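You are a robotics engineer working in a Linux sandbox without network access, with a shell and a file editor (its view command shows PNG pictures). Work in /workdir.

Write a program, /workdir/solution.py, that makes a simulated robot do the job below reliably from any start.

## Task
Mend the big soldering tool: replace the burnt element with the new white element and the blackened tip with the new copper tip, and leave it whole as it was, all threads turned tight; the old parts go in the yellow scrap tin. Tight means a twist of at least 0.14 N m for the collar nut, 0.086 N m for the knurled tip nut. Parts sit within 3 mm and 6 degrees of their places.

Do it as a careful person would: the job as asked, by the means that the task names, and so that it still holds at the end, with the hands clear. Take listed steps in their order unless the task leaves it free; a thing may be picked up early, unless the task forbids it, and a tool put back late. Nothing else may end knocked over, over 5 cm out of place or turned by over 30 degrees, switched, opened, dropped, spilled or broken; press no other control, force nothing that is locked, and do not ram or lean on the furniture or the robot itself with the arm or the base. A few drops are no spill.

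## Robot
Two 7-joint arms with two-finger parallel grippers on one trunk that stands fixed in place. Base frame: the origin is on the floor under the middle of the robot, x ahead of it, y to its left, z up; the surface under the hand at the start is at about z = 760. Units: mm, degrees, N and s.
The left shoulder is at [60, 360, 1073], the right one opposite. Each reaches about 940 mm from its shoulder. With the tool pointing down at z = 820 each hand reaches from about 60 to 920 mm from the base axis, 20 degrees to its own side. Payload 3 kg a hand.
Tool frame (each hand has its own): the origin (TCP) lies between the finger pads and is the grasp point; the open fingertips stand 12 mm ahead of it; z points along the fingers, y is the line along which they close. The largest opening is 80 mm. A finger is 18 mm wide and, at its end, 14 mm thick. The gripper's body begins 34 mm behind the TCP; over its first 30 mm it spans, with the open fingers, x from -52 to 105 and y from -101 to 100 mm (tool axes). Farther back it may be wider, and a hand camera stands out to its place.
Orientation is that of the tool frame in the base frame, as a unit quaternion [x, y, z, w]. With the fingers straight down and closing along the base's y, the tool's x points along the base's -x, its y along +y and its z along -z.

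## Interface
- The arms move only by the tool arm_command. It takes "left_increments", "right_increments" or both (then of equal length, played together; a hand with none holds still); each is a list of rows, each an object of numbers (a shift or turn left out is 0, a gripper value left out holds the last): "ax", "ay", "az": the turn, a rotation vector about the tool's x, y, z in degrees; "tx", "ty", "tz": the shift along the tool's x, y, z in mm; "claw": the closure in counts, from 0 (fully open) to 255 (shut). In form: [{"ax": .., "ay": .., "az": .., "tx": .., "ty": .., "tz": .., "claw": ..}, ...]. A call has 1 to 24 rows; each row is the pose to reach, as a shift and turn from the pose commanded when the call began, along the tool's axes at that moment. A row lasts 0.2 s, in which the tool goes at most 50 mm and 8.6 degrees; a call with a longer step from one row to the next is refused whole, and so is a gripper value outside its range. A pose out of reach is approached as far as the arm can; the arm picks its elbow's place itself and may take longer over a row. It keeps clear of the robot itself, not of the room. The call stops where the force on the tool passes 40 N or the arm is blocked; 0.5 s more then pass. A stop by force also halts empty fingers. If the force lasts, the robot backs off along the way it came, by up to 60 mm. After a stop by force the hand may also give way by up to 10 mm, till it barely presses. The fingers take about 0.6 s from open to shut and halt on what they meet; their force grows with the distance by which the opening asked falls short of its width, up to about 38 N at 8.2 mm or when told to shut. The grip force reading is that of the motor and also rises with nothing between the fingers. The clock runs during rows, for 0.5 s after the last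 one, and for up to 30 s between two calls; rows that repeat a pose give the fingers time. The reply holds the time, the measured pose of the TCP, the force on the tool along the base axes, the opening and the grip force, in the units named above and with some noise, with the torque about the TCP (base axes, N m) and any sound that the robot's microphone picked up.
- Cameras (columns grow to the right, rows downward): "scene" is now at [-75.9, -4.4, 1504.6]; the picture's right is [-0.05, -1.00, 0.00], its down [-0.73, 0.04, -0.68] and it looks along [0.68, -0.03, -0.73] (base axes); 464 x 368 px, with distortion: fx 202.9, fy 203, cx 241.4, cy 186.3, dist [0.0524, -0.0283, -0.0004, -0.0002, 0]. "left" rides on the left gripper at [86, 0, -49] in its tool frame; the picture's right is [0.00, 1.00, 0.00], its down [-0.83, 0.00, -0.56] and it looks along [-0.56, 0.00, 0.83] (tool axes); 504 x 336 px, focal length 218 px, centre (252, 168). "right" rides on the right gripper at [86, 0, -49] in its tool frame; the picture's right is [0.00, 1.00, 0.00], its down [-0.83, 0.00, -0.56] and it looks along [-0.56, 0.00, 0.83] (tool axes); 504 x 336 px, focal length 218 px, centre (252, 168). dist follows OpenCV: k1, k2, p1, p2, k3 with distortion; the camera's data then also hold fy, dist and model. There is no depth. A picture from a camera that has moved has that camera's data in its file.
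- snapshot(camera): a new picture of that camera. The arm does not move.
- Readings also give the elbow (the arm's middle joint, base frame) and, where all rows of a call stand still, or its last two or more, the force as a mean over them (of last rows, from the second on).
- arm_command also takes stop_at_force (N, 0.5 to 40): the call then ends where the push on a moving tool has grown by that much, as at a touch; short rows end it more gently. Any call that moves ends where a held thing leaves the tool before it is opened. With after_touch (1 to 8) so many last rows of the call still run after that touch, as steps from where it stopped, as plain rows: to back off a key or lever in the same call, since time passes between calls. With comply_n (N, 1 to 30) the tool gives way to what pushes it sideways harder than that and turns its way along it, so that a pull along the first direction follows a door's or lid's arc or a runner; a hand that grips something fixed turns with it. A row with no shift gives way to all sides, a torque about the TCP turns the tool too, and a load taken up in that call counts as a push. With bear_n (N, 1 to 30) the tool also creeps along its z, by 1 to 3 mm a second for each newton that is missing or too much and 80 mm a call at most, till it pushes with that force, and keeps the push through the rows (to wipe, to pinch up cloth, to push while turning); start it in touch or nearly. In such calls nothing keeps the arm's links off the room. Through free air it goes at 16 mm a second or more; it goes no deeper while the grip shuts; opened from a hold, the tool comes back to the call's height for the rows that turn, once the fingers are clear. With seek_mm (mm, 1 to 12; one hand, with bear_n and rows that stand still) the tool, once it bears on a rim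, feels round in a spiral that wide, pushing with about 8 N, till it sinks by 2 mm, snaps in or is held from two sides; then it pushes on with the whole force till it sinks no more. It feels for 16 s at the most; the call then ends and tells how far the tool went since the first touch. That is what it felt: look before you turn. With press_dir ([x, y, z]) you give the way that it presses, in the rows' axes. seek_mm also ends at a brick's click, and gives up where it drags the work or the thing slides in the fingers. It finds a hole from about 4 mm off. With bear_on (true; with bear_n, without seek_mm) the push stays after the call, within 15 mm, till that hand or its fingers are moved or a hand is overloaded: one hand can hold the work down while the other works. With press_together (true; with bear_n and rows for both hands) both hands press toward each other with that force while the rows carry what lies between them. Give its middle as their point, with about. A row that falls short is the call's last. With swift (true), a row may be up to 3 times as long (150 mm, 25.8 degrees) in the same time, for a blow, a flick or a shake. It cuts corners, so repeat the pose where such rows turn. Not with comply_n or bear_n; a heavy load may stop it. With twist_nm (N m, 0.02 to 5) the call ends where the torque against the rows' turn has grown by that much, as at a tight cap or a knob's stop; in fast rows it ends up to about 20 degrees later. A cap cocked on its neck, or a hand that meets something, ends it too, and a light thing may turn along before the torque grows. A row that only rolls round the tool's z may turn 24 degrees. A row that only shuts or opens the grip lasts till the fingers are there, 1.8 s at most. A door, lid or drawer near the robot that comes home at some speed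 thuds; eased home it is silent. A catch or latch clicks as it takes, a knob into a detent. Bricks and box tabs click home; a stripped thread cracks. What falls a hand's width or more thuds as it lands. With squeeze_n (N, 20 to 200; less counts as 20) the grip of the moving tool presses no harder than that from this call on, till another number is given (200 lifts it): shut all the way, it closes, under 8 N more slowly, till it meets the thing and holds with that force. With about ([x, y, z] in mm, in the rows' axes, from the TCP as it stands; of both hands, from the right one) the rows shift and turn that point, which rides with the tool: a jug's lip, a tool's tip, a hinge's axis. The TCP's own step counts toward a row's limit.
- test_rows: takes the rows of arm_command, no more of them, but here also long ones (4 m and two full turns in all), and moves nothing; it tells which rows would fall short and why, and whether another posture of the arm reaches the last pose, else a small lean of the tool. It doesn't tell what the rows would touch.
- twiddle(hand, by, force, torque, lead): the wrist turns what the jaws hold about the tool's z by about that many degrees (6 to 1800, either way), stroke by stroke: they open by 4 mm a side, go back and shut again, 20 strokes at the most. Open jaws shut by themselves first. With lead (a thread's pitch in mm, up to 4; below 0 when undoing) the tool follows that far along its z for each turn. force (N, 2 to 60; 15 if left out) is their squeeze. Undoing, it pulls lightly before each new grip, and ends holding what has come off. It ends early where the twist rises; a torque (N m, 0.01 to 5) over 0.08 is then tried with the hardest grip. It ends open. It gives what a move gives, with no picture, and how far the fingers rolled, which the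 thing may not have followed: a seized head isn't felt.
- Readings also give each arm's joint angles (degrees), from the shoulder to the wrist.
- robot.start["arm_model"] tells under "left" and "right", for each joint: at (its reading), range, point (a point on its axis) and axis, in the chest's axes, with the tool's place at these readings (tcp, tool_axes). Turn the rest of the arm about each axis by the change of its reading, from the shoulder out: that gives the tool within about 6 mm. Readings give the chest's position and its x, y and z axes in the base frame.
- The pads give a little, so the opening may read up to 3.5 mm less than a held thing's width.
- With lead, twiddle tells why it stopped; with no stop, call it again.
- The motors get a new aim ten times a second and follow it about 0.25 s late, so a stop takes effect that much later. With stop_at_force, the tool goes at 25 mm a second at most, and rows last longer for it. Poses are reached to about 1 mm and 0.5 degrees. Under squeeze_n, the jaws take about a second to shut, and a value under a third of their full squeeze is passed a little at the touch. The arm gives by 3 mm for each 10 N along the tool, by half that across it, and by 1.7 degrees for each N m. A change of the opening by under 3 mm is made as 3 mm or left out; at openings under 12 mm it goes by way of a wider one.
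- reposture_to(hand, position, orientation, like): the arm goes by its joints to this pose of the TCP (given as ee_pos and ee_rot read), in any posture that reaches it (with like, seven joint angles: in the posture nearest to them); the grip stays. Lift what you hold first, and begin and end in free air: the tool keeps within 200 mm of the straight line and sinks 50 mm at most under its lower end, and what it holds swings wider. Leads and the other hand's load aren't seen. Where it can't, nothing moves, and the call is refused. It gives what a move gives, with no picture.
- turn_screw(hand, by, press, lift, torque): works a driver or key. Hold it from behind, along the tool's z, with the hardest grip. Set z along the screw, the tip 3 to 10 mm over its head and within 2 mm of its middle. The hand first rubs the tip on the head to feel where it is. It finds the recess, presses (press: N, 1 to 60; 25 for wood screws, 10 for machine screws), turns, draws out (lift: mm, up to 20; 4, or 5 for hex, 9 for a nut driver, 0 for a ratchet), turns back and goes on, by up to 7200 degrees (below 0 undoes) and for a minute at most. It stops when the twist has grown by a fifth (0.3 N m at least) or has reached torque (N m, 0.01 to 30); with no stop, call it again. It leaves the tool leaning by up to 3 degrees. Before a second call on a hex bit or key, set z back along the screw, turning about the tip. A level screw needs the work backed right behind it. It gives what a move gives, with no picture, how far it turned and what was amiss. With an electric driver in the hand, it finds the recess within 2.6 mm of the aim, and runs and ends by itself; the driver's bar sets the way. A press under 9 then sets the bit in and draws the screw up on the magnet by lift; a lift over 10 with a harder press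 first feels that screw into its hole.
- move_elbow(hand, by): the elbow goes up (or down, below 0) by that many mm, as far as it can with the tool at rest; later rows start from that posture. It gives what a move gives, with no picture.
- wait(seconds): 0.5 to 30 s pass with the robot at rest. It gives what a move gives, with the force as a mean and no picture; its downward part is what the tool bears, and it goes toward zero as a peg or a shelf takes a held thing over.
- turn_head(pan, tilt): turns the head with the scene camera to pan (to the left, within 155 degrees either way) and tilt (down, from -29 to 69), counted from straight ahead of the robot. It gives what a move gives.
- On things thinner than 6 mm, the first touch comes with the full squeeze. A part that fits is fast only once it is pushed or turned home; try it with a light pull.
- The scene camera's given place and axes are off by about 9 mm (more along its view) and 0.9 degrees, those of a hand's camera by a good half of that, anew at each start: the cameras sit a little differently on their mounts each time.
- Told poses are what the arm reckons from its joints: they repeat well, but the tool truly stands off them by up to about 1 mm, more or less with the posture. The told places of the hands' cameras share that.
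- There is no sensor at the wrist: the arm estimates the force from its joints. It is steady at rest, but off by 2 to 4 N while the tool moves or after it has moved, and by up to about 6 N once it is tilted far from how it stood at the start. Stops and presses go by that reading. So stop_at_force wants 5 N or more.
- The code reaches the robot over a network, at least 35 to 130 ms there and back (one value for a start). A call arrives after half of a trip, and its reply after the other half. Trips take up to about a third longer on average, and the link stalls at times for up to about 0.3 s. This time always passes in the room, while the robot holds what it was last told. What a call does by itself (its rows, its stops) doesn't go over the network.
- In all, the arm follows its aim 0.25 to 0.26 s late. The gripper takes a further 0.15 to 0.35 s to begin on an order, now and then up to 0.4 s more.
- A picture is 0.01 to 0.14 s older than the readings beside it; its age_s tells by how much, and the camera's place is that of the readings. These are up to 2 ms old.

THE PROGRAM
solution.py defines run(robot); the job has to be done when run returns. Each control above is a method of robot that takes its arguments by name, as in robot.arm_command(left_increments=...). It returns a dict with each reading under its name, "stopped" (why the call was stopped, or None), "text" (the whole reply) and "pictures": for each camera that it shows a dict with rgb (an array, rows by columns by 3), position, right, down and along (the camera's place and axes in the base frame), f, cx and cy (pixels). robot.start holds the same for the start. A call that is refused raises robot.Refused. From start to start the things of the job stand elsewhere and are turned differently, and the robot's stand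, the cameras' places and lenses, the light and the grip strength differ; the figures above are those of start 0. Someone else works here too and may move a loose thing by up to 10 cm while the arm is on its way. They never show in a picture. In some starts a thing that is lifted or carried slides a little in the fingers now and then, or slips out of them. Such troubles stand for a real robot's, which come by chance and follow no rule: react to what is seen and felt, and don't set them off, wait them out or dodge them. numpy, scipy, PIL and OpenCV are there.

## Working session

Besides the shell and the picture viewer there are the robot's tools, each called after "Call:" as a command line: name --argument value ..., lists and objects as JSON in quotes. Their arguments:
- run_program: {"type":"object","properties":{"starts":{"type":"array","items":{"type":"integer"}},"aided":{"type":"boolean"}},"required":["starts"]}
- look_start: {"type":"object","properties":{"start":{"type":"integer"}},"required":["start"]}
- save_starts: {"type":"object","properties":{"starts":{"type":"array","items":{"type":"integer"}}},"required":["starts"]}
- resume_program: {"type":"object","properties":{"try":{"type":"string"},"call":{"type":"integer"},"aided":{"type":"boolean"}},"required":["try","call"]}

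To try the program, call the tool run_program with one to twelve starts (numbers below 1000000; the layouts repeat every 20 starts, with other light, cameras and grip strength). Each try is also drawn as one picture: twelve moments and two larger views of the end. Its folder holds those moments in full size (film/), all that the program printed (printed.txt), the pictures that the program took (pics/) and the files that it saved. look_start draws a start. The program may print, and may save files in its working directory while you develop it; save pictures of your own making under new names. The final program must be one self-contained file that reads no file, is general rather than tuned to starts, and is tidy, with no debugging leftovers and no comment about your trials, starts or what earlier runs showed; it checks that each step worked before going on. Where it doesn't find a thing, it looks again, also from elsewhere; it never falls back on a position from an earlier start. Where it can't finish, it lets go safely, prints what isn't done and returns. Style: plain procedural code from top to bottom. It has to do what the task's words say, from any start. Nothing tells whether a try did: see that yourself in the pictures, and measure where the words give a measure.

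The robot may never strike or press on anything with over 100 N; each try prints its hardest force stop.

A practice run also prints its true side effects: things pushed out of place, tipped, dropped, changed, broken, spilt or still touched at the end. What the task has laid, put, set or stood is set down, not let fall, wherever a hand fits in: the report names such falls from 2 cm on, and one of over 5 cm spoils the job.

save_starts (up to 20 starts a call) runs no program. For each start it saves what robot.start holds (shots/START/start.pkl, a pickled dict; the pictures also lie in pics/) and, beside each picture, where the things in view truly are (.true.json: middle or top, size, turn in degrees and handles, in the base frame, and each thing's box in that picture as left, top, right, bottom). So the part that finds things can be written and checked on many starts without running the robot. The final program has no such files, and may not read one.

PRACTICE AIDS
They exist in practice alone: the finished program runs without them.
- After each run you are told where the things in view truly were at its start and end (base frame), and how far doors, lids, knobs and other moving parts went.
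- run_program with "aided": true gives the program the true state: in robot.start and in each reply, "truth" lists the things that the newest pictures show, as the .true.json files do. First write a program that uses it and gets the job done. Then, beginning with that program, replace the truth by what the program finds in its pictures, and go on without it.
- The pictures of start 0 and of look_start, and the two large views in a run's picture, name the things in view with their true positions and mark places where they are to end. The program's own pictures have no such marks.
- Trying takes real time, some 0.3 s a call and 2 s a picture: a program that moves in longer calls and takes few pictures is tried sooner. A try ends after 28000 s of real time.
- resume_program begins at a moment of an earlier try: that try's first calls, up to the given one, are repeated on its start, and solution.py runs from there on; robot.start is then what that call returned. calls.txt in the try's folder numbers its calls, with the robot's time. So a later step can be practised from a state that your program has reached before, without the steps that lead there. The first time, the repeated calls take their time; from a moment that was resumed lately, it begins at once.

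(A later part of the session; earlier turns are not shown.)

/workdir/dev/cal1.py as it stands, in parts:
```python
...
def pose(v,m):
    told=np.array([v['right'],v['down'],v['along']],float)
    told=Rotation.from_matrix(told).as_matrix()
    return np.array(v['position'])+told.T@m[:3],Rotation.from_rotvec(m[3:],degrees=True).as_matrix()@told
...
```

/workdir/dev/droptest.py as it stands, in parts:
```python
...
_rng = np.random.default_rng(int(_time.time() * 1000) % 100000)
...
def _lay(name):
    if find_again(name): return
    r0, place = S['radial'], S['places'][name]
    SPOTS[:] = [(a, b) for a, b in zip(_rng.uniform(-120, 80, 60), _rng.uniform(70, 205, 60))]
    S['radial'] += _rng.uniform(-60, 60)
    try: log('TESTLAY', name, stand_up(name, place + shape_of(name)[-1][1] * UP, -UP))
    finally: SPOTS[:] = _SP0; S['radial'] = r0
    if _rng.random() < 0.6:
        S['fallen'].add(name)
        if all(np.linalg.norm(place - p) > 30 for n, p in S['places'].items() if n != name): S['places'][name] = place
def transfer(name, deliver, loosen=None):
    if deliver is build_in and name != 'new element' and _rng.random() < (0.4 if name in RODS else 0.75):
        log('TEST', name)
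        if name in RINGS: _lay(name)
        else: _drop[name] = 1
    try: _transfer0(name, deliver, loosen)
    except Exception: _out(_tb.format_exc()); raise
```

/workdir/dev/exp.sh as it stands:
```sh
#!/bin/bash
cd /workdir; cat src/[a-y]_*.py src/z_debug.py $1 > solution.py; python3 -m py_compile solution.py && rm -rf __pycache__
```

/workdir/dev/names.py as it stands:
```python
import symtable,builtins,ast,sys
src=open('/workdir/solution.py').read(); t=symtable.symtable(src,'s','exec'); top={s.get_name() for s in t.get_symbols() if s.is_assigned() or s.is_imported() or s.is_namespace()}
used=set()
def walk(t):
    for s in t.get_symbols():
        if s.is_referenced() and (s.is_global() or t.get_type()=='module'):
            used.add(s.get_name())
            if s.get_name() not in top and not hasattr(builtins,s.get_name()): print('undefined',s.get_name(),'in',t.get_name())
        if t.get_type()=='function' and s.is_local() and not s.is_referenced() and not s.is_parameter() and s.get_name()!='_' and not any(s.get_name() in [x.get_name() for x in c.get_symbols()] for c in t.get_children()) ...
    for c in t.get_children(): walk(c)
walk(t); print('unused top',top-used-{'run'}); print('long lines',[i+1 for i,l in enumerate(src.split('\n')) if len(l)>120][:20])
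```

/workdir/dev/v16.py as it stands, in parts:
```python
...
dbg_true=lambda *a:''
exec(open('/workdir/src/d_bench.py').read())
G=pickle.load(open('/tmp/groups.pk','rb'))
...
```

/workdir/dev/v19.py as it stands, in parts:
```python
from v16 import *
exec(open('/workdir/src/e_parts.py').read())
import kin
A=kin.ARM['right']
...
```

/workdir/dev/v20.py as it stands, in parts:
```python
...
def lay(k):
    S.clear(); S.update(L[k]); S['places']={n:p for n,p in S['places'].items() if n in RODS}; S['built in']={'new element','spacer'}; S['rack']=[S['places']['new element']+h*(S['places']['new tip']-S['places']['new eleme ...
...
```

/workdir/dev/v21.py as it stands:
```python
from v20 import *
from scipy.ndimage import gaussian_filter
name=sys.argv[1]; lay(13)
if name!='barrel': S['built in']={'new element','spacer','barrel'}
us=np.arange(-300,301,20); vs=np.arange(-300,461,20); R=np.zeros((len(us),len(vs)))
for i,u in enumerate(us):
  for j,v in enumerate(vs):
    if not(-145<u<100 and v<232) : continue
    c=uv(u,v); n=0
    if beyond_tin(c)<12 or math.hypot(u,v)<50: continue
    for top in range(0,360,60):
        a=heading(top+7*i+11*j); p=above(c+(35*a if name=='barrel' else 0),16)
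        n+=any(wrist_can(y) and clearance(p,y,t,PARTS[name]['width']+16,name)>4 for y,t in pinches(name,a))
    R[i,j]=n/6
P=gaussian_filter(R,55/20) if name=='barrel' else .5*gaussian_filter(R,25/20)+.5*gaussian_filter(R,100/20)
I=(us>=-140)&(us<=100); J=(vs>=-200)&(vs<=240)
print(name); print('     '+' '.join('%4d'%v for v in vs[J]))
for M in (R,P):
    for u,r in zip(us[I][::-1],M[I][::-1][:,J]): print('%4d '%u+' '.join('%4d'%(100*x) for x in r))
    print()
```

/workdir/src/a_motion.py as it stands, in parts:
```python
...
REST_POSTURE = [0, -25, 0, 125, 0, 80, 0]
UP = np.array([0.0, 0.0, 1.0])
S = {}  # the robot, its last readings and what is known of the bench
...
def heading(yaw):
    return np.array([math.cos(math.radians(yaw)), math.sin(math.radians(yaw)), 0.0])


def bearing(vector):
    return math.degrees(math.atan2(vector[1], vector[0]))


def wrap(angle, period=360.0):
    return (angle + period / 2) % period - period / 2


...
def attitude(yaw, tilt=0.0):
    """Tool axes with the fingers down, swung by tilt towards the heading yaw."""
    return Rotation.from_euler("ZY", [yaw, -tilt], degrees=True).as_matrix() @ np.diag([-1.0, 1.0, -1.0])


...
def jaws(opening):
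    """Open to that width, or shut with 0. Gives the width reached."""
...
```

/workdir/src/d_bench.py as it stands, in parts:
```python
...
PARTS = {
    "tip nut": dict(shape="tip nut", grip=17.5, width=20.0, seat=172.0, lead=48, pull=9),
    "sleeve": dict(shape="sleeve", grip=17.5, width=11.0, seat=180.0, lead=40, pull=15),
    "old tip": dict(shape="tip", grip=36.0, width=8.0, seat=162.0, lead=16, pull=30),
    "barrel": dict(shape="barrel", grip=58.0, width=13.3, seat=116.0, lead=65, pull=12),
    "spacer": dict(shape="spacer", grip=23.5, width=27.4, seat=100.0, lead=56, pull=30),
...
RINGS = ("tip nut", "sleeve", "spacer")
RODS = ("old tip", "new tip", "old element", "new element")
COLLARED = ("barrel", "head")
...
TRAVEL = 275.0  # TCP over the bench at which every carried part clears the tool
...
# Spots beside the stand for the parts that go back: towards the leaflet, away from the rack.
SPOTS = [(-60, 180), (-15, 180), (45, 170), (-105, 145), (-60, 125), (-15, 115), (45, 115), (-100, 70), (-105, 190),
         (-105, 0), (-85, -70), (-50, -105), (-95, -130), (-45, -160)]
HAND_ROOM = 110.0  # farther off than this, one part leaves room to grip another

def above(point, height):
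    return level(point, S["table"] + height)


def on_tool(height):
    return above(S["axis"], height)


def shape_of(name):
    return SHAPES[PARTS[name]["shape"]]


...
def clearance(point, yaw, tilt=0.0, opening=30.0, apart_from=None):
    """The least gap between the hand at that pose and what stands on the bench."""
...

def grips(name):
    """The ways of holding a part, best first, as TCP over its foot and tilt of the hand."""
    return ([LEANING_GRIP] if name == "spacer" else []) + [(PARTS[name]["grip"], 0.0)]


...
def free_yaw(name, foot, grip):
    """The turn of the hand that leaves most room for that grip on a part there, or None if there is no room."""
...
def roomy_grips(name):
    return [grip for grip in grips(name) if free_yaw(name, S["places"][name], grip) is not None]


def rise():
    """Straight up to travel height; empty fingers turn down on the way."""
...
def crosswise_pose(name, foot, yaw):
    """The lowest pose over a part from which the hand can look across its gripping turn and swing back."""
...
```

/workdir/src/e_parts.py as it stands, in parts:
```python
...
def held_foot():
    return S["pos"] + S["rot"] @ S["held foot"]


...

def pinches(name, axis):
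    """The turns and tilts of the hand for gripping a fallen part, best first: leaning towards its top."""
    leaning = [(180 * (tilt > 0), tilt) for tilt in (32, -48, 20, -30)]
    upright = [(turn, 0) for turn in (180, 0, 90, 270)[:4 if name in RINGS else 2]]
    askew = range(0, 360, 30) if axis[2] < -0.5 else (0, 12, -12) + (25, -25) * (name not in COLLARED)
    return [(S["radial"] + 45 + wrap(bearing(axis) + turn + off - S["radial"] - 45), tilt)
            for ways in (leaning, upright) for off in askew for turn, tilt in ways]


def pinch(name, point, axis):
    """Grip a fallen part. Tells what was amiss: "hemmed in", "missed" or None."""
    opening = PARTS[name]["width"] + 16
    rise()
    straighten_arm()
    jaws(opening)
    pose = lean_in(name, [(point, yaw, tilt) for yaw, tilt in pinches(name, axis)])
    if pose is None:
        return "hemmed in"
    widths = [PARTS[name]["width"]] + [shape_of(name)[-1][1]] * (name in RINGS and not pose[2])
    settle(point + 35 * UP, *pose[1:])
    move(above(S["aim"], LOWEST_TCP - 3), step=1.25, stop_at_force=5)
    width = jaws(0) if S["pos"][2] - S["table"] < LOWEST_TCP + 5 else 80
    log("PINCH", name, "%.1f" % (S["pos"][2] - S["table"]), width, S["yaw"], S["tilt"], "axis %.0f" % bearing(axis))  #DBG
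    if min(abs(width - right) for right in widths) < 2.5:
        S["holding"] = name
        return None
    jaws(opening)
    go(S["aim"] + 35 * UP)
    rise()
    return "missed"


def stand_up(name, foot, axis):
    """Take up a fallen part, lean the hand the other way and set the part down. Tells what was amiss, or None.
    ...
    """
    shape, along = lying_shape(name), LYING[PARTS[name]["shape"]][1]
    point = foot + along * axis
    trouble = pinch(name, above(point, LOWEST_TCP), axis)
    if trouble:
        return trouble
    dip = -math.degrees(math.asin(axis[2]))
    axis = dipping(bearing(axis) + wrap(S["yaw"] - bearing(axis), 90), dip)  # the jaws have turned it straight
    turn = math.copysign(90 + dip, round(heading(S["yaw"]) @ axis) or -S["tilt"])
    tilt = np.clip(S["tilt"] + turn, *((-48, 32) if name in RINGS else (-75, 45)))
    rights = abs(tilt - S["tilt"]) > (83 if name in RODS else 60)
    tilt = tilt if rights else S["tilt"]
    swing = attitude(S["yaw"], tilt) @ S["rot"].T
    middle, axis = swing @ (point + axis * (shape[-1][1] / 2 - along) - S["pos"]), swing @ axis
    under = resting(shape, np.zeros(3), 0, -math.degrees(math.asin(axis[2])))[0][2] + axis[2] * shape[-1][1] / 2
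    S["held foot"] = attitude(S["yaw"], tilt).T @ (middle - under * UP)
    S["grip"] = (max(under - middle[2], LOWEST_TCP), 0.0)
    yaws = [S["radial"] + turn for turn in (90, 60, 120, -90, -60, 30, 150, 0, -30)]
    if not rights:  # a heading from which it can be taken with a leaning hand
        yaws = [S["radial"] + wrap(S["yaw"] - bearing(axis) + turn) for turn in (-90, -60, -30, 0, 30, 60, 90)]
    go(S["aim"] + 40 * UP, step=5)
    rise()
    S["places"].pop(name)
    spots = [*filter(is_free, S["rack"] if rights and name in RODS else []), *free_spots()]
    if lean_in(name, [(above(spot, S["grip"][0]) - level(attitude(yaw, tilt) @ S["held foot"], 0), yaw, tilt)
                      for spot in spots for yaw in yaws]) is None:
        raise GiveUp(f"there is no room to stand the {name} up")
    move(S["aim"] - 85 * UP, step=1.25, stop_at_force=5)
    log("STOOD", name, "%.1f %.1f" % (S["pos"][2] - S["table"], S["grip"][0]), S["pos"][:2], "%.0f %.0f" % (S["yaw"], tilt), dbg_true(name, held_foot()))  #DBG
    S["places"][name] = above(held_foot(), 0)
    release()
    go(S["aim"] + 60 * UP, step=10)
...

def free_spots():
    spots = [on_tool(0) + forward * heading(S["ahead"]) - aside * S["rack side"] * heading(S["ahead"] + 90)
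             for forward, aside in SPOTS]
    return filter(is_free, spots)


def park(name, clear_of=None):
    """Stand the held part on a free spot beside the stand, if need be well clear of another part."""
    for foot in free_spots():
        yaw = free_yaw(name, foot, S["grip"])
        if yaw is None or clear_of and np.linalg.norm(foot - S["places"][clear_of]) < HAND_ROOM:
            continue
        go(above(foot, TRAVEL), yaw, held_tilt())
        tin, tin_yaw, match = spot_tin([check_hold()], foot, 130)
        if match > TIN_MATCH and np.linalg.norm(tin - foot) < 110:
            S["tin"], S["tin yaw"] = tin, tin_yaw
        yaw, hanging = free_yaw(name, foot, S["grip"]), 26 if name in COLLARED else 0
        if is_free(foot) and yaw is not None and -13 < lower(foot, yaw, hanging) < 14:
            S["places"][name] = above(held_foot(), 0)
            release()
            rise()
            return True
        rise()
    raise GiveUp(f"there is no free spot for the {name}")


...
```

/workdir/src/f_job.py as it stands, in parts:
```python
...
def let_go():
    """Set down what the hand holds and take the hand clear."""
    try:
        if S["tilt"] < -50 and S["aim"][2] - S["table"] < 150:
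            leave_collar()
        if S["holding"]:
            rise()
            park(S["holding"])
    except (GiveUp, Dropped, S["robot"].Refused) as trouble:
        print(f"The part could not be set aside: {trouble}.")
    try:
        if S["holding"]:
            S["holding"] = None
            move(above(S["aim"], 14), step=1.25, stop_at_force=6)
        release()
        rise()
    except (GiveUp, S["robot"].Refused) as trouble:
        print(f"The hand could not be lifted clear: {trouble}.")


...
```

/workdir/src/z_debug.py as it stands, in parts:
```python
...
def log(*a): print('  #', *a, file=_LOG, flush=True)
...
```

```bash
cd /workdir; python3 - <<'E'
def sub(f,a,b):
    s=open(f).read(); assert s.count(a)==1,(f,a,s.count(a))
    open(f,'w').write(s.replace(a,b))
D,P='src/d_bench.py','src/e_parts.py'
sub(D,'''SPOTS = [(-60, 180), (-15, 180), (45, 170), (-105, 145), (-60, 125), (-15, 115), (45, 115), (-100, 70), (-105, 190),
         (-105, 0), (-85, -70), (-50, -105), (-95, -130), (-45, -160)]
''','''SPOTS = [(15, 180), (15, 130), (-100, 65), (-105, 0), (-60, 180), (-60, 125), (-105, 145), (-20, 155), (55, 160),
         (-105, 190), (-85, -70), (-50, -105), (-95, -130), (-45, -160)]
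ROOMIEST_SPOT = (-50, 160)
''')
sub(P,'''def free_spots():
    spots = [on_tool(0) + forward * heading(S["ahead"]) - aside * S["rack side"] * heading(S["ahead"] + 90)
             for forward, aside in SPOTS]
''','''def free_spots(roomiest_first):
    spots = [on_tool(0) + forward * heading(S["ahead"]) - aside * S["rack side"] * heading(S["ahead"] + 90)
             for forward, aside in [ROOMIEST_SPOT] * roomiest_first + SPOTS]
''')
sub(P,'    for foot in free_spots():\n','    for foot in free_spots(name in COLLARED):\n')
sub(P,'*free_spots()]','*free_spots(name in COLLARED or not rights)]')
sub(P,'''        yaws = [S["radial"] + wrap(S["yaw"] - bearing(axis) + turn) for turn in (-90, -60, -30, 0, 30, 60, 90)]
''','''        yaws = [wrist_turn(S["yaw"] - bearing(axis) + S["ahead"] - S["rack side"] * turn)
                for turn in (60, 30, 90, 0, 150, 180, -30)]
''')
sub(P,'''    return [(S["radial"] + 45 + wrap(bearing(axis) + turn + off - S["radial"] - 45), tilt)
''','''    return [(wrist_turn(bearing(axis) + turn + off), tilt)
''')
sub(D,'''def grips(name):''','''def wrist_turn(yaw):
    """That heading, counted from the middle of the wrist's range."""
    return S["radial"] + 45 + wrap(yaw - S["radial"] - 45)


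def grips(name):''')
E
cd dev; cat > v22.py <<'E'
from v20 import *
def margin(p,yaw,tilt):
    q=np.array(REST_POSTURE,float); m=99
    for pp,y,t in ((above(p,TRAVEL),(yaw+S['radial'])/2,0),(above(p,TRAVEL),yaw,tilt),(p,yaw,tilt)):
        q,e=A.ik(pp,attitude(y,t),q,w=0.15,n=22); m=min(m,np.minimum(q-A.rng[:,0],A.rng[:,1]-q).min()) if e<.01 else -1
    return '%.0f'%m
for k in L:
    lay(k); S['built in']={'tip nut','sleeve','old tip','barrel','spacer','old element'}; o=[]
    for name in ('tip nut','sleeve','barrel','spacer'):
        S['built in']-={name}|({'old tip'} if name=='barrel' else set()); g=grips(name)[0]
        for foot in free_spots(name in COLLARED):
            yaw=free_yaw(name,foot,g)
            if yaw is not None: break
        S['places'][name]=foot; d=foot-S['axis']
        o.append('%s (%.0f,%.0f) y%.0f c%.0f m%s'%(name,d@heading(S['ahead']),-d@heading(S['ahead']+90),yaw-S['usual yaw'],clearance(foot+g[0]*UP,yaw,g[1],PARTS[name]['width']+16,name),margin(foot+g[0]*UP,yaw,g[1])))
    print(k,*o,sep=' | '); o=[]
    S['built in']={'new element'}; S['places'].pop('new element')
    for name in ('spacer','barrel','sleeve','tip nut'):
        g=roomy_grips(name)[0]; foot=S['places'][name]; yaw=free_yaw(name,foot,g); p,ac=crosswise_pose(name,foot,yaw)
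        o.append('%s t%d y%.0f h%.0f x%.0f m%s'%(name,g[1],yaw-S['usual yaw'],p[2]-S['table'],ac-yaw,margin(p,ac,0))); S['places'].pop(name); S['built in']|={name,'new tip'} if name=='barrel' else {name}
    print('   ',*o,sep=' | ')
E
python3 v22.py
```

```text
0 | tip nut (15,180) y0 c31 m19 | sleeve (15,130) y0 c12 m27 | barrel (-50,160) y0 c31 m15 | spacer (-105,145) y105 c14 m22
    | spacer t-36 y105 h112 x90 m14 | barrel t0 y0 h112 x90 m15 | sleeve t0 y0 h112 x90 m25 | tip nut t0 y0 h112 x90 m17
1 | tip nut (15,180) y0 c31 m12 | sleeve (15,130) y0 c12 m20 | barrel (-50,160) y0 c31 m11 | spacer (-100,65) y135 c31 m33
    | spacer t-36 y135 h112 x-70 m26 | barrel t0 y0 h112 x90 m10 | sleeve t0 y0 h112 x90 m17 | tip nut t0 y0 h112 x90 m9
2 | tip nut (15,180) y0 c31 m24 | sleeve (15,130) y0 c12 m27 | barrel (-50,160) y0 c31 m13 | spacer (-105,-0) y90 c18 m29
    | spacer t-36 y90 h145 x90 m22 | barrel t0 y0 h112 x90 m12 | sleeve t0 y0 h112 x90 m25 | tip nut t0 y0 h112 x90 m22
3 | tip nut (15,180) y0 c31 m32 | sleeve (15,130) y0 c12 m40 | barrel (-50,160) y0 c31 m28 | spacer (-100,65) y120 c31 m47
    | spacer t-36 y120 h145 x90 m37 | barrel t0 y0 h112 x90 m27 | sleeve t0 y0 h112 x90 m38 | tip nut t0 y0 h112 x90 m30
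5 | tip nut (15,180) y0 c31 m20 | sleeve (15,130) y0 c12 m29 | barrel (-50,160) y0 c31 m20 | spacer (-100,65) y120 c6 m43
    | spacer t-36 y120 h145 x90 m36 | barrel t0 y0 h112 x90 m19 | sleeve t0 y0 h112 x90 m27 | tip nut t0 y0 h112 x90 m18
8 | tip nut (15,180) y0 c31 m21 | sleeve (15,130) y0 c12 m22 | barrel (-50,160) y0 c31 m8 | spacer (-105,-0) y90 c18 m18
    | spacer t-36 y90 h145 x-90 m10 | barrel t0 y0 h112 x90 m8 | sleeve t0 y0 h112 x90 m20 | tip nut t0 y0 h112 x90 m19
11 | tip nut (15,180) y0 c31 m12 | sleeve (15,130) y0 c12 m19 | barrel (-50,160) y0 c31 m7 | spacer (-100,65) y120 c30 m27
    | spacer t-36 y120 h145 x90 m20 | barrel t0 y0 h112 x90 m7 | sleeve t0 y0 h112 x90 m17 | tip nut t0 y0 h112 x90 m10
13 | tip nut (15,180) y0 c31 m23 | sleeve (15,130) y0 c12 m31 | barrel (-50,160) y0 c31 m21 | spacer (-100,65) y135 c31 m43
    | spacer t-36 y135 h112 x-70 m36 | barrel t0 y0 h112 x90 m20 | sleeve t0 y0 h112 x90 m29 | tip nut t0 y0 h112 x90 m21
4 | tip nut (15,180) y0 c31 m27 | sleeve (15,130) y0 c12 m35 | barrel (-50,160) y0 c31 m24 | spacer (-100,65) y135 c31 m45
    | spacer t-36 y135 h112 x-70 m38 | barrel t0 y0 h112 x90 m23 | sleeve t0 y0 h112 x90 m33 | tip nut t0 y0 h112 x90 m25
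```

```bash
cd /workdir; python3 - <<'E'
def sub(f,a,b):
    s=open(f).read(); assert s.count(a)==1,(f,a,s.count(a))
    open(f,'w').write(s.replace(a,b))
sub('src/f_job.py','''    try:
        if S["holding"]:
            S["holding"] = None
''','''    try:
        if S["holding"] and S["width"] > 3:
            S["holding"] = None
''')
T='dev/droptest.py'
sub(T,'''    S['radial'] += _rng.uniform(-60, 60)
    try: log('TESTLAY', name, stand_up(name, place + shape_of(name)[-1][1] * UP, -UP))
    finally: SPOTS[:] = _SP0; S['radial'] = r0
''','''    global ROOMIEST_SPOT
    keep, ROOMIEST_SPOT = ROOMIEST_SPOT, SPOTS[0]
    S['test turn'] = _rng.uniform(0, 360)
    try: log('TESTLAY', name, stand_up(name, place + shape_of(name)[-1][1] * UP, -UP))
    except Dropped:
        log('REAL DROP in _lay'); S['places'][name] = above(held_foot(), 0); S['fallen'].add(name); jaws(40); rise()
    finally: SPOTS[:] = _SP0; ROOMIEST_SPOT = keep; S['test turn'] = 0
''')
sub(T,"    if deliver is build_in and name != 'new element' and _rng.random() < (0.4 if name in RODS else 0.75):","    if deliver is build_in and name not in RODS and _rng.random() < (0.85 if name in COLLARED else 0.4):")
open(T,'a').write('''_wt0 = wrist_turn
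def wrist_turn(yaw): return _wt0(yaw + S.get('test turn', 0))
''')
E
python3 dev/names.py 2>&1 | head; dev/exp.sh dev/droptest.py; ls dev/mock.py
```

```text
unused local shade in prepared
unused local redness in spot_copper
unused local point in free_yaw
unused local tilt in free_yaw
unused local opening in free_yaw
unused local aside in calibrate_over
unused local yaws in stand_up
unused top set()
long lines [496, 785, 835, 978, 1385, 1490, 1499, 1506, 1510, 1514, 1521, 1522, 1524, 1529]
dev/mock.py
```

```bash
cd /workdir; python3 - <<'E'
def sub(f,a,b):
    s=open(f).read(); assert s.count(a)==1,(f,a,s.count(a))
    open(f,'w').write(s.replace(a,b))
P='src/e_parts.py'
s=open(P).read()
a=s.index('def pinches'); b=s.index('def pinch(')
s=s[:a]+'''def pinches(name, axis):
    """The turns and tilts of the hand for gripping a fallen part, best first: leaning towards its top."""
    tilts, turns = (32, -48, 20, -30), (180, 0, 90, 270) if name in RINGS else (180, 0)
    kinds = [[(180 * (tilt > 0), tilt) for tilt in tilts], [(turn, 0) for turn in turns]]
    askew = (0, 12, -12)
    if name not in COLLARED:
        kinds.append([(turn, tilt) for tilt in tilts[::-1] for turn in turns])
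        askew = range(0, 360, 30) if axis[2] < -0.5 else askew + (25, -25)
    return [(wrist_turn(bearing(axis) + turn + off), tilt) for kind in kinds for off in askew for turn, tilt in kind]


'''+s[b:]
open(P,'w').write(s)
sub(P,'''    widths = [PARTS[name]["width"]] + [shape_of(name)[-1][1]] * (name in RINGS and not pose[2])
''','''    right = shape_of(name)[-1][1] if abs(heading(pose[1] + 90) @ axis) > 0.7 else PARTS[name]["width"]
''')
sub(P,'if min(abs(width - right) for right in widths) < 2.5:','if abs(width - right) < 2.5:')
sub(P,'''    turn = math.copysign(90 + dip, round(heading(S["yaw"]) @ axis) or -S["tilt"])
''','''    turn = (90 + dip) * (round(heading(S["yaw"]) @ axis) if dip < 30 else -np.sign(S["tilt"]))
''')
T='dev/droptest.py'
sub(T,"    S['test turn'] = _rng.uniform(0, 360)\n","    S['radial'] += _rng.uniform(-60, 60)\n")
sub(T,"S['test turn'] = 0","S['radial'] = r0")
s=open(T).read(); open(T,'w').write(s[:s.index('_wt0 =')])
E
cd dev; python3 v21.py "tip nut" | head -15; cd ..; dev/exp.sh dev/droptest.py; head -20 dev/mock.py
```

```text
tip nut
     -200 -180 -160 -140 -120 -100  -80  -60  -40  -20    0   20   40   60   80  100  120  140  160  180  200  220  240
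 100    0    0    0    0    0    0    0    0    0    0    0    0    0    0    0    0    0    0    0    0    0    0    0
  80    0    0    0    0    0    0    0    0    0    0    0    0    0    0    0   33   33  100  100  100  100  100    0
  60    0    0    0    0    0    0    0    0    0    0    0    0    0    0  100   66  100  100  100  100  100  100    0
  40    0    0    0    0    0    0    0    0    0    0    0    0    0    0  100  100  100  100  100  100  100  100    0
  20    0    0    0    0    0    0    0    0    0    0    0    0    0    0  100  100  100  100  100  100  100  100    0
   0    0    0    0    0    0    0    0    0    0    0    0    0    0    0  100  100  100  100  100  100  100  100    0
 -20    0    0    0    0    0    0    0    0    0    0    0    0    0    0  100  100  100  100  100  100  100  100    0
 -40    0    0    0    0    0    0    0    0    0    0    0    0    0  100  100  100  100  100  100  100  100  100    0
 -60    0    0    0    0    0    0    0    0    0    0    0    0  100  100  100  100  100  100  100  100  100  100    0
 -80    0    0    0    0    0    0   66  100  100  100  100  100  100  100  100  100  100  100  100  100  100  100    0
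-100    0    0    0    0    0    0  100  100  100  100  100  100  100  100  100  100  100  100  100  100  100  100    0
-120   66   33   33   33    0  100  100  100  100  100  100  100  100  100  100  100  100  100  100  100  100  100    0
-140  100  100  100  100  100  100  100  100  100  100  100  100  100  100  100  100  100  100  100  100  100  100    0
# kinematic mock: catches crashes only
import sys,runpy,pickle,json,numpy as np,os
from scipy.spatial.transform import Rotation as Rot
s=int(sys.argv[1]) if len(sys.argv)>1 else 3
class R:
    class Refused(Exception): pass
    def __init__(q):
        q.start=pickle.load(open(f'/workdir/shots/{s}/start.pkl','rb'))
        t=json.load(open(f'/workdir/shots/{s}/pics/000_scene.true.json'))['things']
        c=[x for x in t if x['name']=='collar nut'][0]
        for n in ('tip sleeve','blackened tip','ceramic spacer','burnt element','knurled tip nut','steel barrel'): t=[x for x in t if x['name']!=n]+[dict(c,name=n)]
        q.start['truth']=t; q.r=dict(q.start); q.p=np.array(q.r['right_ee_pos']); q.R=Rot.from_quat(q.r['right_ee_rot']); q.n=0
    def arm_command(q,right_increments=None,left_increments=None,**k):
        q.n+=1
        if right_increments:
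            assert 1<=len(right_increments)<=24
            pp=np.zeros(3);pr=Rot.identity()
            for r in right_increments:
                d=np.array([r.get(a,0) for a in('tx','ty','tz')]);v=Rot.from_rotvec([r.get(a,0) for a in('ax','ay','az')],degrees=True)
                st=(pr.inv()*v).as_rotvec(degrees=True)
```

Call:
run_program --starts '[220,221,222,223,225,228,231,233]' --aided true

```text
start 220: the program ran to its end; ended at 1516 s after 966 calls; force stops 0; side effects: none; picture: runs/051_start220/film.png
truly, at the start (base frame, mm): steel barrel middle [566.0, -141.0, 907.0], turned -135.0 degrees; vented heat shield middle [566.0, -141.0, 894.0], turned -135.0 degrees; copper tip middle [686.0, -64.0, 790.0], turned 45.0 degrees; tip sleeve middle [566.0, -141.0, 949.0], turned -135.0 degrees; white element middle [658.0, -92.0, 793.0], turned 45.0 degrees; collar nut middle [566.0, -141.0, 867.0], turned -135.0 degrees; knurled tip nut middle [566.0, -141.0, 936.0], turned -135.0 degrees; blackened tip middle [566.0, -141.0, 951.0], turned -135.0 degrees; scrap top [534.0, -53.0, 764.0], turned 58.0 degrees; soldering tool leaflet middle [691.0, -305.0, 888.0], turned -135.0 degrees; yellow scrap tin middle [534.0, -53.0, 771.0], turned 58.0 degrees
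truly, at the end (base frame, mm): steel barrel middle [567.0, -142.0, 907.0], turned -177.0 degrees; vented heat shield middle [571.0, -144.0, 894.0], turned -135.0 degrees; copper tip middle [567.0, -142.0, 951.0], turned -93.0 degrees; tip sleeve middle [567.0, -142.0, 949.0], turned 111.0 degrees; white element middle [567.0, -141.0, 883.0], turned 104.0 degrees; collar nut middle [570.0, -144.0, 892.0], turned 105.0 degrees; knurled tip nut middle [567.0, -142.0, 936.0], turned 41.0 degrees; burnt element middle [533.0, -39.0, 770.0], turned 143.0 degrees; blackened tip middle [548.0, -46.0, 769.0], turned -38.0 degrees; scrap top [534.0, -53.0, 764.0], turned 58.0 degrees; yellow scrap tin middle [534.0, -53.0, 771.0], turned 58.0 degrees; soldering tool leaflet middle [691.0, -305.0, 888.0], turned -135.0 degrees
truly, parts that move: dispenser cold tap lever turns from 0 (shut) to 25 (open) degrees: -0 at the start, -0 to -0 on the way, -0 at the end; dispenser hot tap lever turns from 0 (shut) to 25 (open) degrees: -0 at the start, -0 to -0 on the way, -0 at the end
Stopped because the collar nut is not to be seen on the tool. Not done: tighten the collar nut; take the hand clear.

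start 221: the program ran to its end; ended at 2061 s after 1219 calls; force stops 0; side effects: none; picture: runs/051_start221/film.png
truly, at the start (base frame, mm): steel barrel middle [495.0, -71.0, 907.0], turned -135.0 degrees; vented heat shield middle [495.0, -71.0, 894.0], turned -135.0 degrees; copper tip middle [615.0, 7.0, 790.0], turned 45.0 degrees; tip sleeve middle [495.0, -71.0, 949.0], turned -135.0 degrees; white element middle [587.0, -21.0, 793.0], turned 45.0 degrees; collar nut middle [495.0, -71.0, 867.0], turned -135.0 degrees; knurled tip nut middle [495.0, -71.0, 936.0], turned -135.0 degrees; blackened tip middle [495.0, -71.0, 951.0], turned -135.0 degrees; scrap top [547.0, 71.0, 764.0], turned -7.0 degrees; dispenser cold tap lever middle [832.0, -19.0, 1021.0], turned to -0.0 degrees (shut 0.0, open 25.0); soldering tool leaflet middle [620.0, -234.0, 888.0], turned -135.0 degrees; dispenser hot tap lever middle [909.0, 59.0, 1021.0], turned to -0.0 degrees (shut 0.0, open 25.0); yellow scrap tin middle [547.0, 71.0, 771.0], turned -7.0 degrees; black plant pot middle [905.0, -413.0, 1055.0], turned 50.0 degrees
truly, at the end (base frame, mm): vented heat shield middle [495.0, -71.0, 894.0], turned 55.0 degrees; copper tip middle [495.0, -70.0, 951.0], turned -83.0 degrees; tip sleeve middle [495.0, -70.0, 949.0], turned 45.0 degrees; white element middle [495.0, -71.0, 883.0], turned -38.0 degrees; collar nut middle [495.0, -71.0, 867.0], turned -87.0 degrees; knurled tip nut middle [495.0, -70.0, 936.0], turned -125.0 degrees; burnt element middle [556.0, 85.0, 770.0], turned 67.0 degrees; blackened tip middle [535.0, 80.0, 769.0], turned 61.0 degrees; scrap top [547.0, 71.0, 764.0], turned -7.0 degrees; yellow scrap tin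 middle [547.0, 71.0, 771.0], turned -7.0 degrees; soldering tool leaflet middle [620.0, -234.0, 888.0], turned -135.0 degrees
truly, parts that move: dispenser cold tap lever turns from 0 (shut) to 25 (open) degrees: -0 at the start, -0 to -0 on the way, -0 at the end; dispenser hot tap lever turns from 0 (shut) to 25 (open) degrees: -0 at the start, -0 to -0 on the way, -0 at the end
The soldering tool is mended, with both nuts tight.

start 222: the program ran to its end; ended at 1857 s after 1064 calls; force stops 0; side effects: none; picture: runs/051_start222/film.png
truly, at the start (base frame, mm): steel barrel middle [450.0, -50.0, 907.0], turned -90.0 degrees; vented heat shield middle [450.0, -50.0, 894.0], turned -90.0 degrees; copper tip middle [480.0, 90.0, 790.0], turned 90.0 degrees; tip sleeve middle [450.0, -50.0, 949.0], turned -90.0 degrees; white element middle [480.0, 50.0, 793.0], turned 90.0 degrees; collar nut middle [450.0, -50.0, 867.0], turned -90.0 degrees; knurled tip nut middle [450.0, -50.0, 936.0], turned -90.0 degrees; blackened tip middle [450.0, -50.0, 951.0], turned -90.0 degrees; scrap top [409.0, 143.0, 764.0], turned -96.0 degrees; dispenser cold tap lever middle [651.0, 225.0, 1021.0], turned to -0.0 degrees (shut 0.0, open 25.0); dispenser hot tap lever middle [651.0, 335.0, 1021.0], turned to -0.0 degrees (shut 0.0, open 25.0); white water dispenser middle [768.0, 280.0, 1056.0], turned 90.0 degrees; soldering tool leaflet middle [654.0, -77.0, 888.0], turned -90.0 degrees; yellow scrap tin middle [409.0, 143.0, 771.0], turned -96.0 degrees
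truly, at the end (base frame, mm): steel barrel middle [450.0, -50.0, 907.0], turned 44.0 degrees; vented heat shield middle [450.0, -50.0, 894.0], turned 102.0 degrees; copper tip middle [449.0, -50.0, 951.0], turned -15.0 degrees; tip sleeve middle [449.0, -49.0, 949.0], turned 177.0 degrees; white element middle [450.0, -50.0, 883.0], turned -1.0 degrees; collar nut middle [450.0, -50.0, 867.0], turned -104.0 degrees; knurled tip nut middle [450.0, -50.0, 936.0], turned -26.0 degrees; burnt element middle [393.0, 142.0, 770.0], turned 164.0 degrees; blackened tip middle [410.0, 162.0, 769.0], turned -2.0 degrees; scrap top [409.0, 143.0, 764.0], turned -96.0 degrees; dispenser hot tap lever middle [651.0, 335.0, 1021.0], turned to -0.0 degrees (shut 0.0, open 25.0); dispenser cold tap lever middle [651.0, 225.0, 1021.0], turned to -0.0 degrees (shut 0.0, open 25.0); soldering tool leaflet middle [654.0, -77.0, 888.0], turned -90.0 degrees; yellow scrap tin middle [409.0, 143.0, 771.0], turned -96.0 degrees; white water dispenser middle [768.0, 280.0, 1056.0], turned 90.0 degrees
truly, parts that move: dispenser cold tap lever turns from 0 (shut) to 25 (open) degrees: -0 at the start, -0 to -0 on the way, -0 at the end; dispenser hot tap lever turns from 0 (shut) to 25 (open) degrees: -0 at the start, -0 to -0 on the way, -0 at the end
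The soldering tool is mended, with both nuts tight.

start 223: the program ran to its end; ended at 2278 s after 1318 calls; force stops 0; side effects: none; picture: runs/051_start223/film.png
truly, at the start (base frame, mm): steel barrel middle [636.0, -142.0, 907.0], turned -135.0 degrees; vented heat shield middle [636.0, -142.0, 894.0], turned -135.0 degrees; copper tip middle [757.0, -64.0, 790.0], turned 45.0 degrees; tip sleeve middle [636.0, -142.0, 949.0], turned -135.0 degrees; white element middle [728.0, -92.0, 793.0], turned 45.0 degrees; collar nut middle [636.0, -142.0, 867.0], turned -135.0 degrees; knurled tip nut middle [636.0, -142.0, 936.0], turned -135.0 degrees; blackened tip middle [636.0, -142.0, 951.0], turned -135.0 degrees; scrap top [701.0, 20.0, 764.0], turned -135.0 degrees; soldering tool leaflet middle [761.0, -305.0, 888.0], turned -135.0 degrees
truly, at the end (base frame, mm): steel barrel middle [637.0, -141.0, 907.0], turned -7.0 degrees; vented heat shield middle [637.0, -141.0, 894.0], turned -52.0 degrees; copper tip middle [637.0, -141.0, 951.0], turned -154.0 degrees; tip sleeve middle [637.0, -141.0, 949.0], turned 22.0 degrees; white element middle [636.0, -142.0, 883.0], turned -89.0 degrees; collar nut middle [636.0, -142.0, 867.0], turned -110.0 degrees; knurled tip nut middle [637.0, -141.0, 936.0], turned 52.0 degrees; burnt element middle [722.0, 9.0, 770.0], turned 145.0 degrees; blackened tip middle [711.0, 35.0, 769.0], turned -39.0 degrees; scrap top [701.0, 20.0, 764.0], turned -135.0 degrees; dispenser cold tap lever middle [973.0, -89.0, 1021.0], turned to -0.0 degrees (shut 0.0, open 25.0); yellow scrap tin middle [701.0, 20.0, 771.0], turned -135.0 degrees; soldering tool leaflet middle [761.0, -305.0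, 888.0], turned -135.0 degrees
truly, parts that move: dispenser cold tap lever turns from 0 (shut) to 25 (open) degrees: -0 at the start, -0 to -0 on the way, -0 at the end; dispenser hot tap lever turns from 0 (shut) to 25 (open) degrees: -0 at the start, -0 to -0 on the way, -0 at the end
The soldering tool is mended, with both nuts tight.

start 225: the program ran to its end; ended at 2165 s after 1187 calls; force stops 0; side effects: none; picture: runs/051_start225/film.png
truly, at the start (base frame, mm): steel barrel middle [530.0, -35.0, 907.0], turned -135.0 degrees; vented heat shield middle [530.0, -35.0, 894.0], turned -135.0 degrees; copper tip middle [651.0, 42.0, 790.0], turned 45.0 degrees; tip sleeve middle [530.0, -35.0, 949.0], turned -135.0 degrees; white element middle [622.0, 14.0, 793.0], turned 45.0 degrees; collar nut middle [530.0, -35.0, 867.0], turned -135.0 degrees; knurled tip nut middle [530.0, -35.0, 936.0], turned -135.0 degrees; blackened tip middle [530.0, -35.0, 951.0], turned -135.0 degrees; scrap top [523.0, 74.0, 764.0], turned -174.0 degrees; soldering tool leaflet middle [655.0, -198.0, 888.0], turned -135.0 degrees; black plant pot middle [940.0, -378.0, 1055.0], turned 50.0 degrees; yellow scrap tin middle [523.0, 74.0, 771.0], turned -174.0 degrees
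truly, at the end (base frame, mm): steel barrel middle [530.0, -36.0, 907.0], turned -105.0 degrees; vented heat shield middle [530.0, -35.0, 894.0], turned -117.0 degrees; copper tip middle [530.0, -36.0, 951.0], turned 147.0 degrees; tip sleeve middle [530.0, -35.0, 949.0], turned -12.0 degrees; white element middle [530.0, -35.0, 883.0], turned -44.0 degrees; collar nut middle [530.0, -35.0, 867.0], turned -120.0 degrees; knurled tip nut middle [530.0, -36.0, 936.0], turned 122.0 degrees; burnt element middle [524.0, 91.0, 770.0], turned -97.0 degrees; blackened tip middle [511.0, 75.0, 769.0], turned 62.0 degrees; scrap top [523.0, 74.0, 764.0], turned -174.0 degrees; yellow scrap tin middle [523.0, 74.0, 771.0], turned -174.0 degrees; soldering tool leaflet middle [655.0, -198.0, 888.0], turned -135.0 degrees
truly, parts that move: dispenser cold tap lever turns from 0 (shut) to 25 (open) degrees: -0 at the start, -0 to -0 on the way, -0 at the end; dispenser hot tap lever turns from 0 (shut) to 25 (open) degrees: -0 at the start, -0 to -0 on the way, -0 at the end
The soldering tool is mended, with both nuts tight.

start 228: the program ran to its end; ended at 3288 s after 1861 calls; force stops 1, the hardest at 40 N; side effects: none; picture: runs/051_start228/film.png
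truly, at the start (base frame, mm): steel barrel middle [450.0, -150.0, 907.0], turned -90.0 degrees; vented heat shield middle [450.0, -150.0, 894.0], turned -90.0 degrees; copper tip middle [480.0, -10.0, 790.0], turned 90.0 degrees; tip sleeve middle [450.0, -150.0, 949.0], turned -90.0 degrees; white element middle [480.0, -50.0, 793.0], turned 90.0 degrees; collar nut middle [450.0, -150.0, 867.0], turned -90.0 degrees; knurled tip nut middle [450.0, -150.0, 936.0], turned -90.0 degrees; blackened tip middle [450.0, -150.0, 951.0], turned -90.0 degrees; scrap top [421.0, 60.0, 764.0], turned 89.0 degrees; dispenser cold tap lever middle [651.0, 125.0, 1021.0], turned to -0.0 degrees (shut 0.0, open 25.0); dispenser hot tap lever middle [651.0, 235.0, 1021.0], turned to -0.0 degrees (shut 0.0, open 25.0); white water dispenser middle [768.0, 180.0, 1056.0], turned 90.0 degrees; soldering tool leaflet middle [654.0, -177.0, 888.0], turned -90.0 degrees; yellow scrap tin middle [421.0, 60.0, 771.0], turned 89.0 degrees
truly, at the end (base frame, mm): ceramic spacer middle [450.0, -149.0, 868.0], turned 94.0 degrees; steel barrel middle [394.0, -339.0, 774.0], turned -35.0 degrees; vented heat shield middle [396.0, -337.0, 778.0], turned -39.0 degrees; copper tip middle [426.0, -309.0, 769.0], turned -131.0 degrees; tip sleeve middle [424.0, -310.0, 769.0], turned 104.0 degrees; white element middle [450.0, -150.0, 883.0], turned -14.0 degrees; collar nut middle [384.0, -349.0, 779.0], turned -47.0 degrees; knurled tip nut middle [415.0, -318.0, 771.0], turned -51.0 degrees; burnt element middle [439.0, 67.0, 770.0], turned 171.0 degrees; blackened tip middle [421.0, 75.0, 769.0], turned -15.0 degrees; scrap top [421.0, 60.0, 764.0], turned 90.0 degrees; soldering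 tool leaflet middle [654.0, -177.0, 888.0], turned -90.0 degrees; dispenser hot tap lever middle [651.0, 235.0, 1021.0], turned to -0.0 degrees (shut 0.0, open 25.0); dispenser cold tap lever middle [651.0, 125.0, 1021.0], turned to -0.0 degrees (shut 0.0, open 25.0)
truly, parts that move: dispenser cold tap lever turns from 0 (shut) to 25 (open) degrees: -0 at the start, -0 to -0 on the way, -0 at the end; dispenser hot tap lever turns from 0 (shut) to 25 (open) degrees: -0 at the start, -0 to -0 on the way, -0 at the end
Stopped because the head could not be moved. Not done: tighten the collar nut; take the hand clear.

start 231: the program ran to its end; ended at 1793 s after 1028 calls; force stops 0; side effects: none; picture: runs/051_start231/film.png
truly, at the start (base frame, mm): steel barrel middle [530.0, -177.0, 907.0], turned -135.0 degrees; vented heat shield middle [530.0, -177.0, 894.0], turned -135.0 degrees; copper tip middle [651.0, -99.0, 790.0], turned 45.0 degrees; tip sleeve middle [530.0, -177.0, 949.0], turned -135.0 degrees; white element middle [622.0, -127.0, 793.0], turned 45.0 degrees; collar nut middle [530.0, -177.0, 867.0], turned -135.0 degrees; knurled tip nut middle [530.0, -177.0, 936.0], turned -135.0 degrees; blackened tip middle [530.0, -177.0, 951.0], turned -135.0 degrees; scrap top [572.0, -37.0, 764.0], turned -33.0 degrees; dispenser cold tap lever middle [867.0, -124.0, 1021.0], turned to -0.0 degrees (shut 0.0, open 25.0); dispenser hot tap lever middle [945.0, -47.0, 1021.0], turned to -0.0 degrees (shut 0.0, open 25.0); yellow scrap tin middle [572.0, -37.0, 771.0], turned -33.0 degrees; soldering tool leaflet middle [655.0, -340.0, 888.0], turned -135.0 degrees
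truly, at the end (base frame, mm): vented heat shield middle [527.0, -174.0, 894.0], turned 19.0 degrees; copper tip middle [529.0, -177.0, 951.0], turned -129.0 degrees; tip sleeve middle [529.0, -177.0, 949.0], turned 69.0 degrees; white element middle [530.0, -177.0, 883.0], turned -129.0 degrees; collar nut middle [527.0, -174.0, 892.0], turned -102.0 degrees; knurled tip nut middle [529.0, -177.0, 936.0], turned -176.0 degrees; burnt element middle [549.0, -52.0, 770.0], turned -122.0 degrees; blackened tip middle [560.0, -23.0, 769.0], turned 70.0 degrees; scrap top [572.0, -37.0, 764.0], turned -33.0 degrees; yellow scrap tin middle [572.0, -37.0, 771.0], turned -33.0 degrees; soldering tool leaflet middle [655.0, -340.0, 888.0], turned -135.0 degrees
truly, parts that move: dispenser cold tap lever turns from 0 (shut) to 25 (open) degrees: -0 at the start, -0 to -0 on the way, -0 at the end; dispenser hot tap lever turns from 0 (shut) to 25 (open) degrees: -0 at the start, -0 to -0 on the way, -0 at the end
Stopped because the collar nut is not to be seen on the tool. Not done: tighten the collar nut; take the hand clear.
In doubt: the spacer was not to be seen under the lifted collar.

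start 233: the program ran to its end; ended at 562 s after 372 calls; force stops 1, the hardest at 40 N; side effects: none; picture: runs/051_start233/film.png
truly, at the start (base frame, mm): steel barrel middle [566.0, -71.0, 907.0], turned -135.0 degrees; vented heat shield middle [566.0, -71.0, 894.0], turned -135.0 degrees; copper tip middle [686.0, 7.0, 790.0], turned 45.0 degrees; tip sleeve middle [566.0, -71.0, 949.0], turned -135.0 degrees; white element middle [658.0, -21.0, 793.0], turned 45.0 degrees; collar nut middle [566.0, -71.0, 867.0], turned -135.0 degrees; knurled tip nut middle [566.0, -71.0, 936.0], turned -135.0 degrees; blackened tip middle [566.0, -71.0, 951.0], turned -135.0 degrees; scrap top [631.0, 90.0, 764.0], turned -135.0 degrees; soldering tool leaflet middle [691.0, -234.0, 888.0], turned -135.0 degrees; yellow scrap tin middle [631.0, 90.0, 771.0], turned -135.0 degrees; dispenser cold tap lever middle [902.0, -19.0, 1021.0], turned to -0.0 degrees (shut 0.0, open 25.0); dispenser hot tap lever middle [980.0, 59.0, 1021.0], turned to -0.0 degrees (shut 0.0, open 25.0)
truly, at the end (base frame, mm): ceramic spacer middle [447.0, -46.0, 768.0], turned 12.0 degrees; steel barrel middle [416.0, -150.0, 791.0], turned -110.0 degrees; vented heat shield middle [416.0, -151.0, 778.0], turned -110.0 degrees; copper tip middle [686.0, 7.0, 790.0], turned 45.0 degrees; tip sleeve middle [484.0, -173.0, 769.0], turned -109.0 degrees; white element middle [658.0, -21.0, 793.0], turned 45.0 degrees; collar nut middle [416.0, -150.0, 776.0], turned 136.0 degrees; knurled tip nut middle [449.0, -209.0, 768.0], turned 56.0 degrees; burnt element middle [382.0, -98.0, 793.0], turned -135.0 degrees; blackened tip middle [640.0, 105.0, 769.0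], turned -37.0 degrees; scrap top [630.0, 90.0, 764.0], turned -135.0 degrees; soldering tool leaflet middle [691.0, -234.0, 888.0], turned -135.0 degrees; yellow scrap tin middle [630.0, 90.0, 771.0], turned -135.0 degrees
truly, parts that move: dispenser cold tap lever turns from 0 (shut) to 25 (open) degrees: -0 at the start, -0 to -0 on the way, -0 at the end; dispenser hot tap lever turns from 0 (shut) to 25 (open) degrees: -0 at the start, -0 to -0 on the way, -0 at the end
The part could not be set aside: a move was stopped: stopped in row 1 (right hand): the force on the tool passed its limit at 40 N (the readings are from after the stop); the commanded pose is now the measured one.
Stopped because the way into the scrap tin is blocked. Not done: scrap the burnt element; fit the white element; push the element home; put back the spacer; put back barrel, shield and collar; fit the copper tip; put back the sleeve; put back the tip nut; tighten the tip nut; tighten the collar nut; take the hand clear.
```

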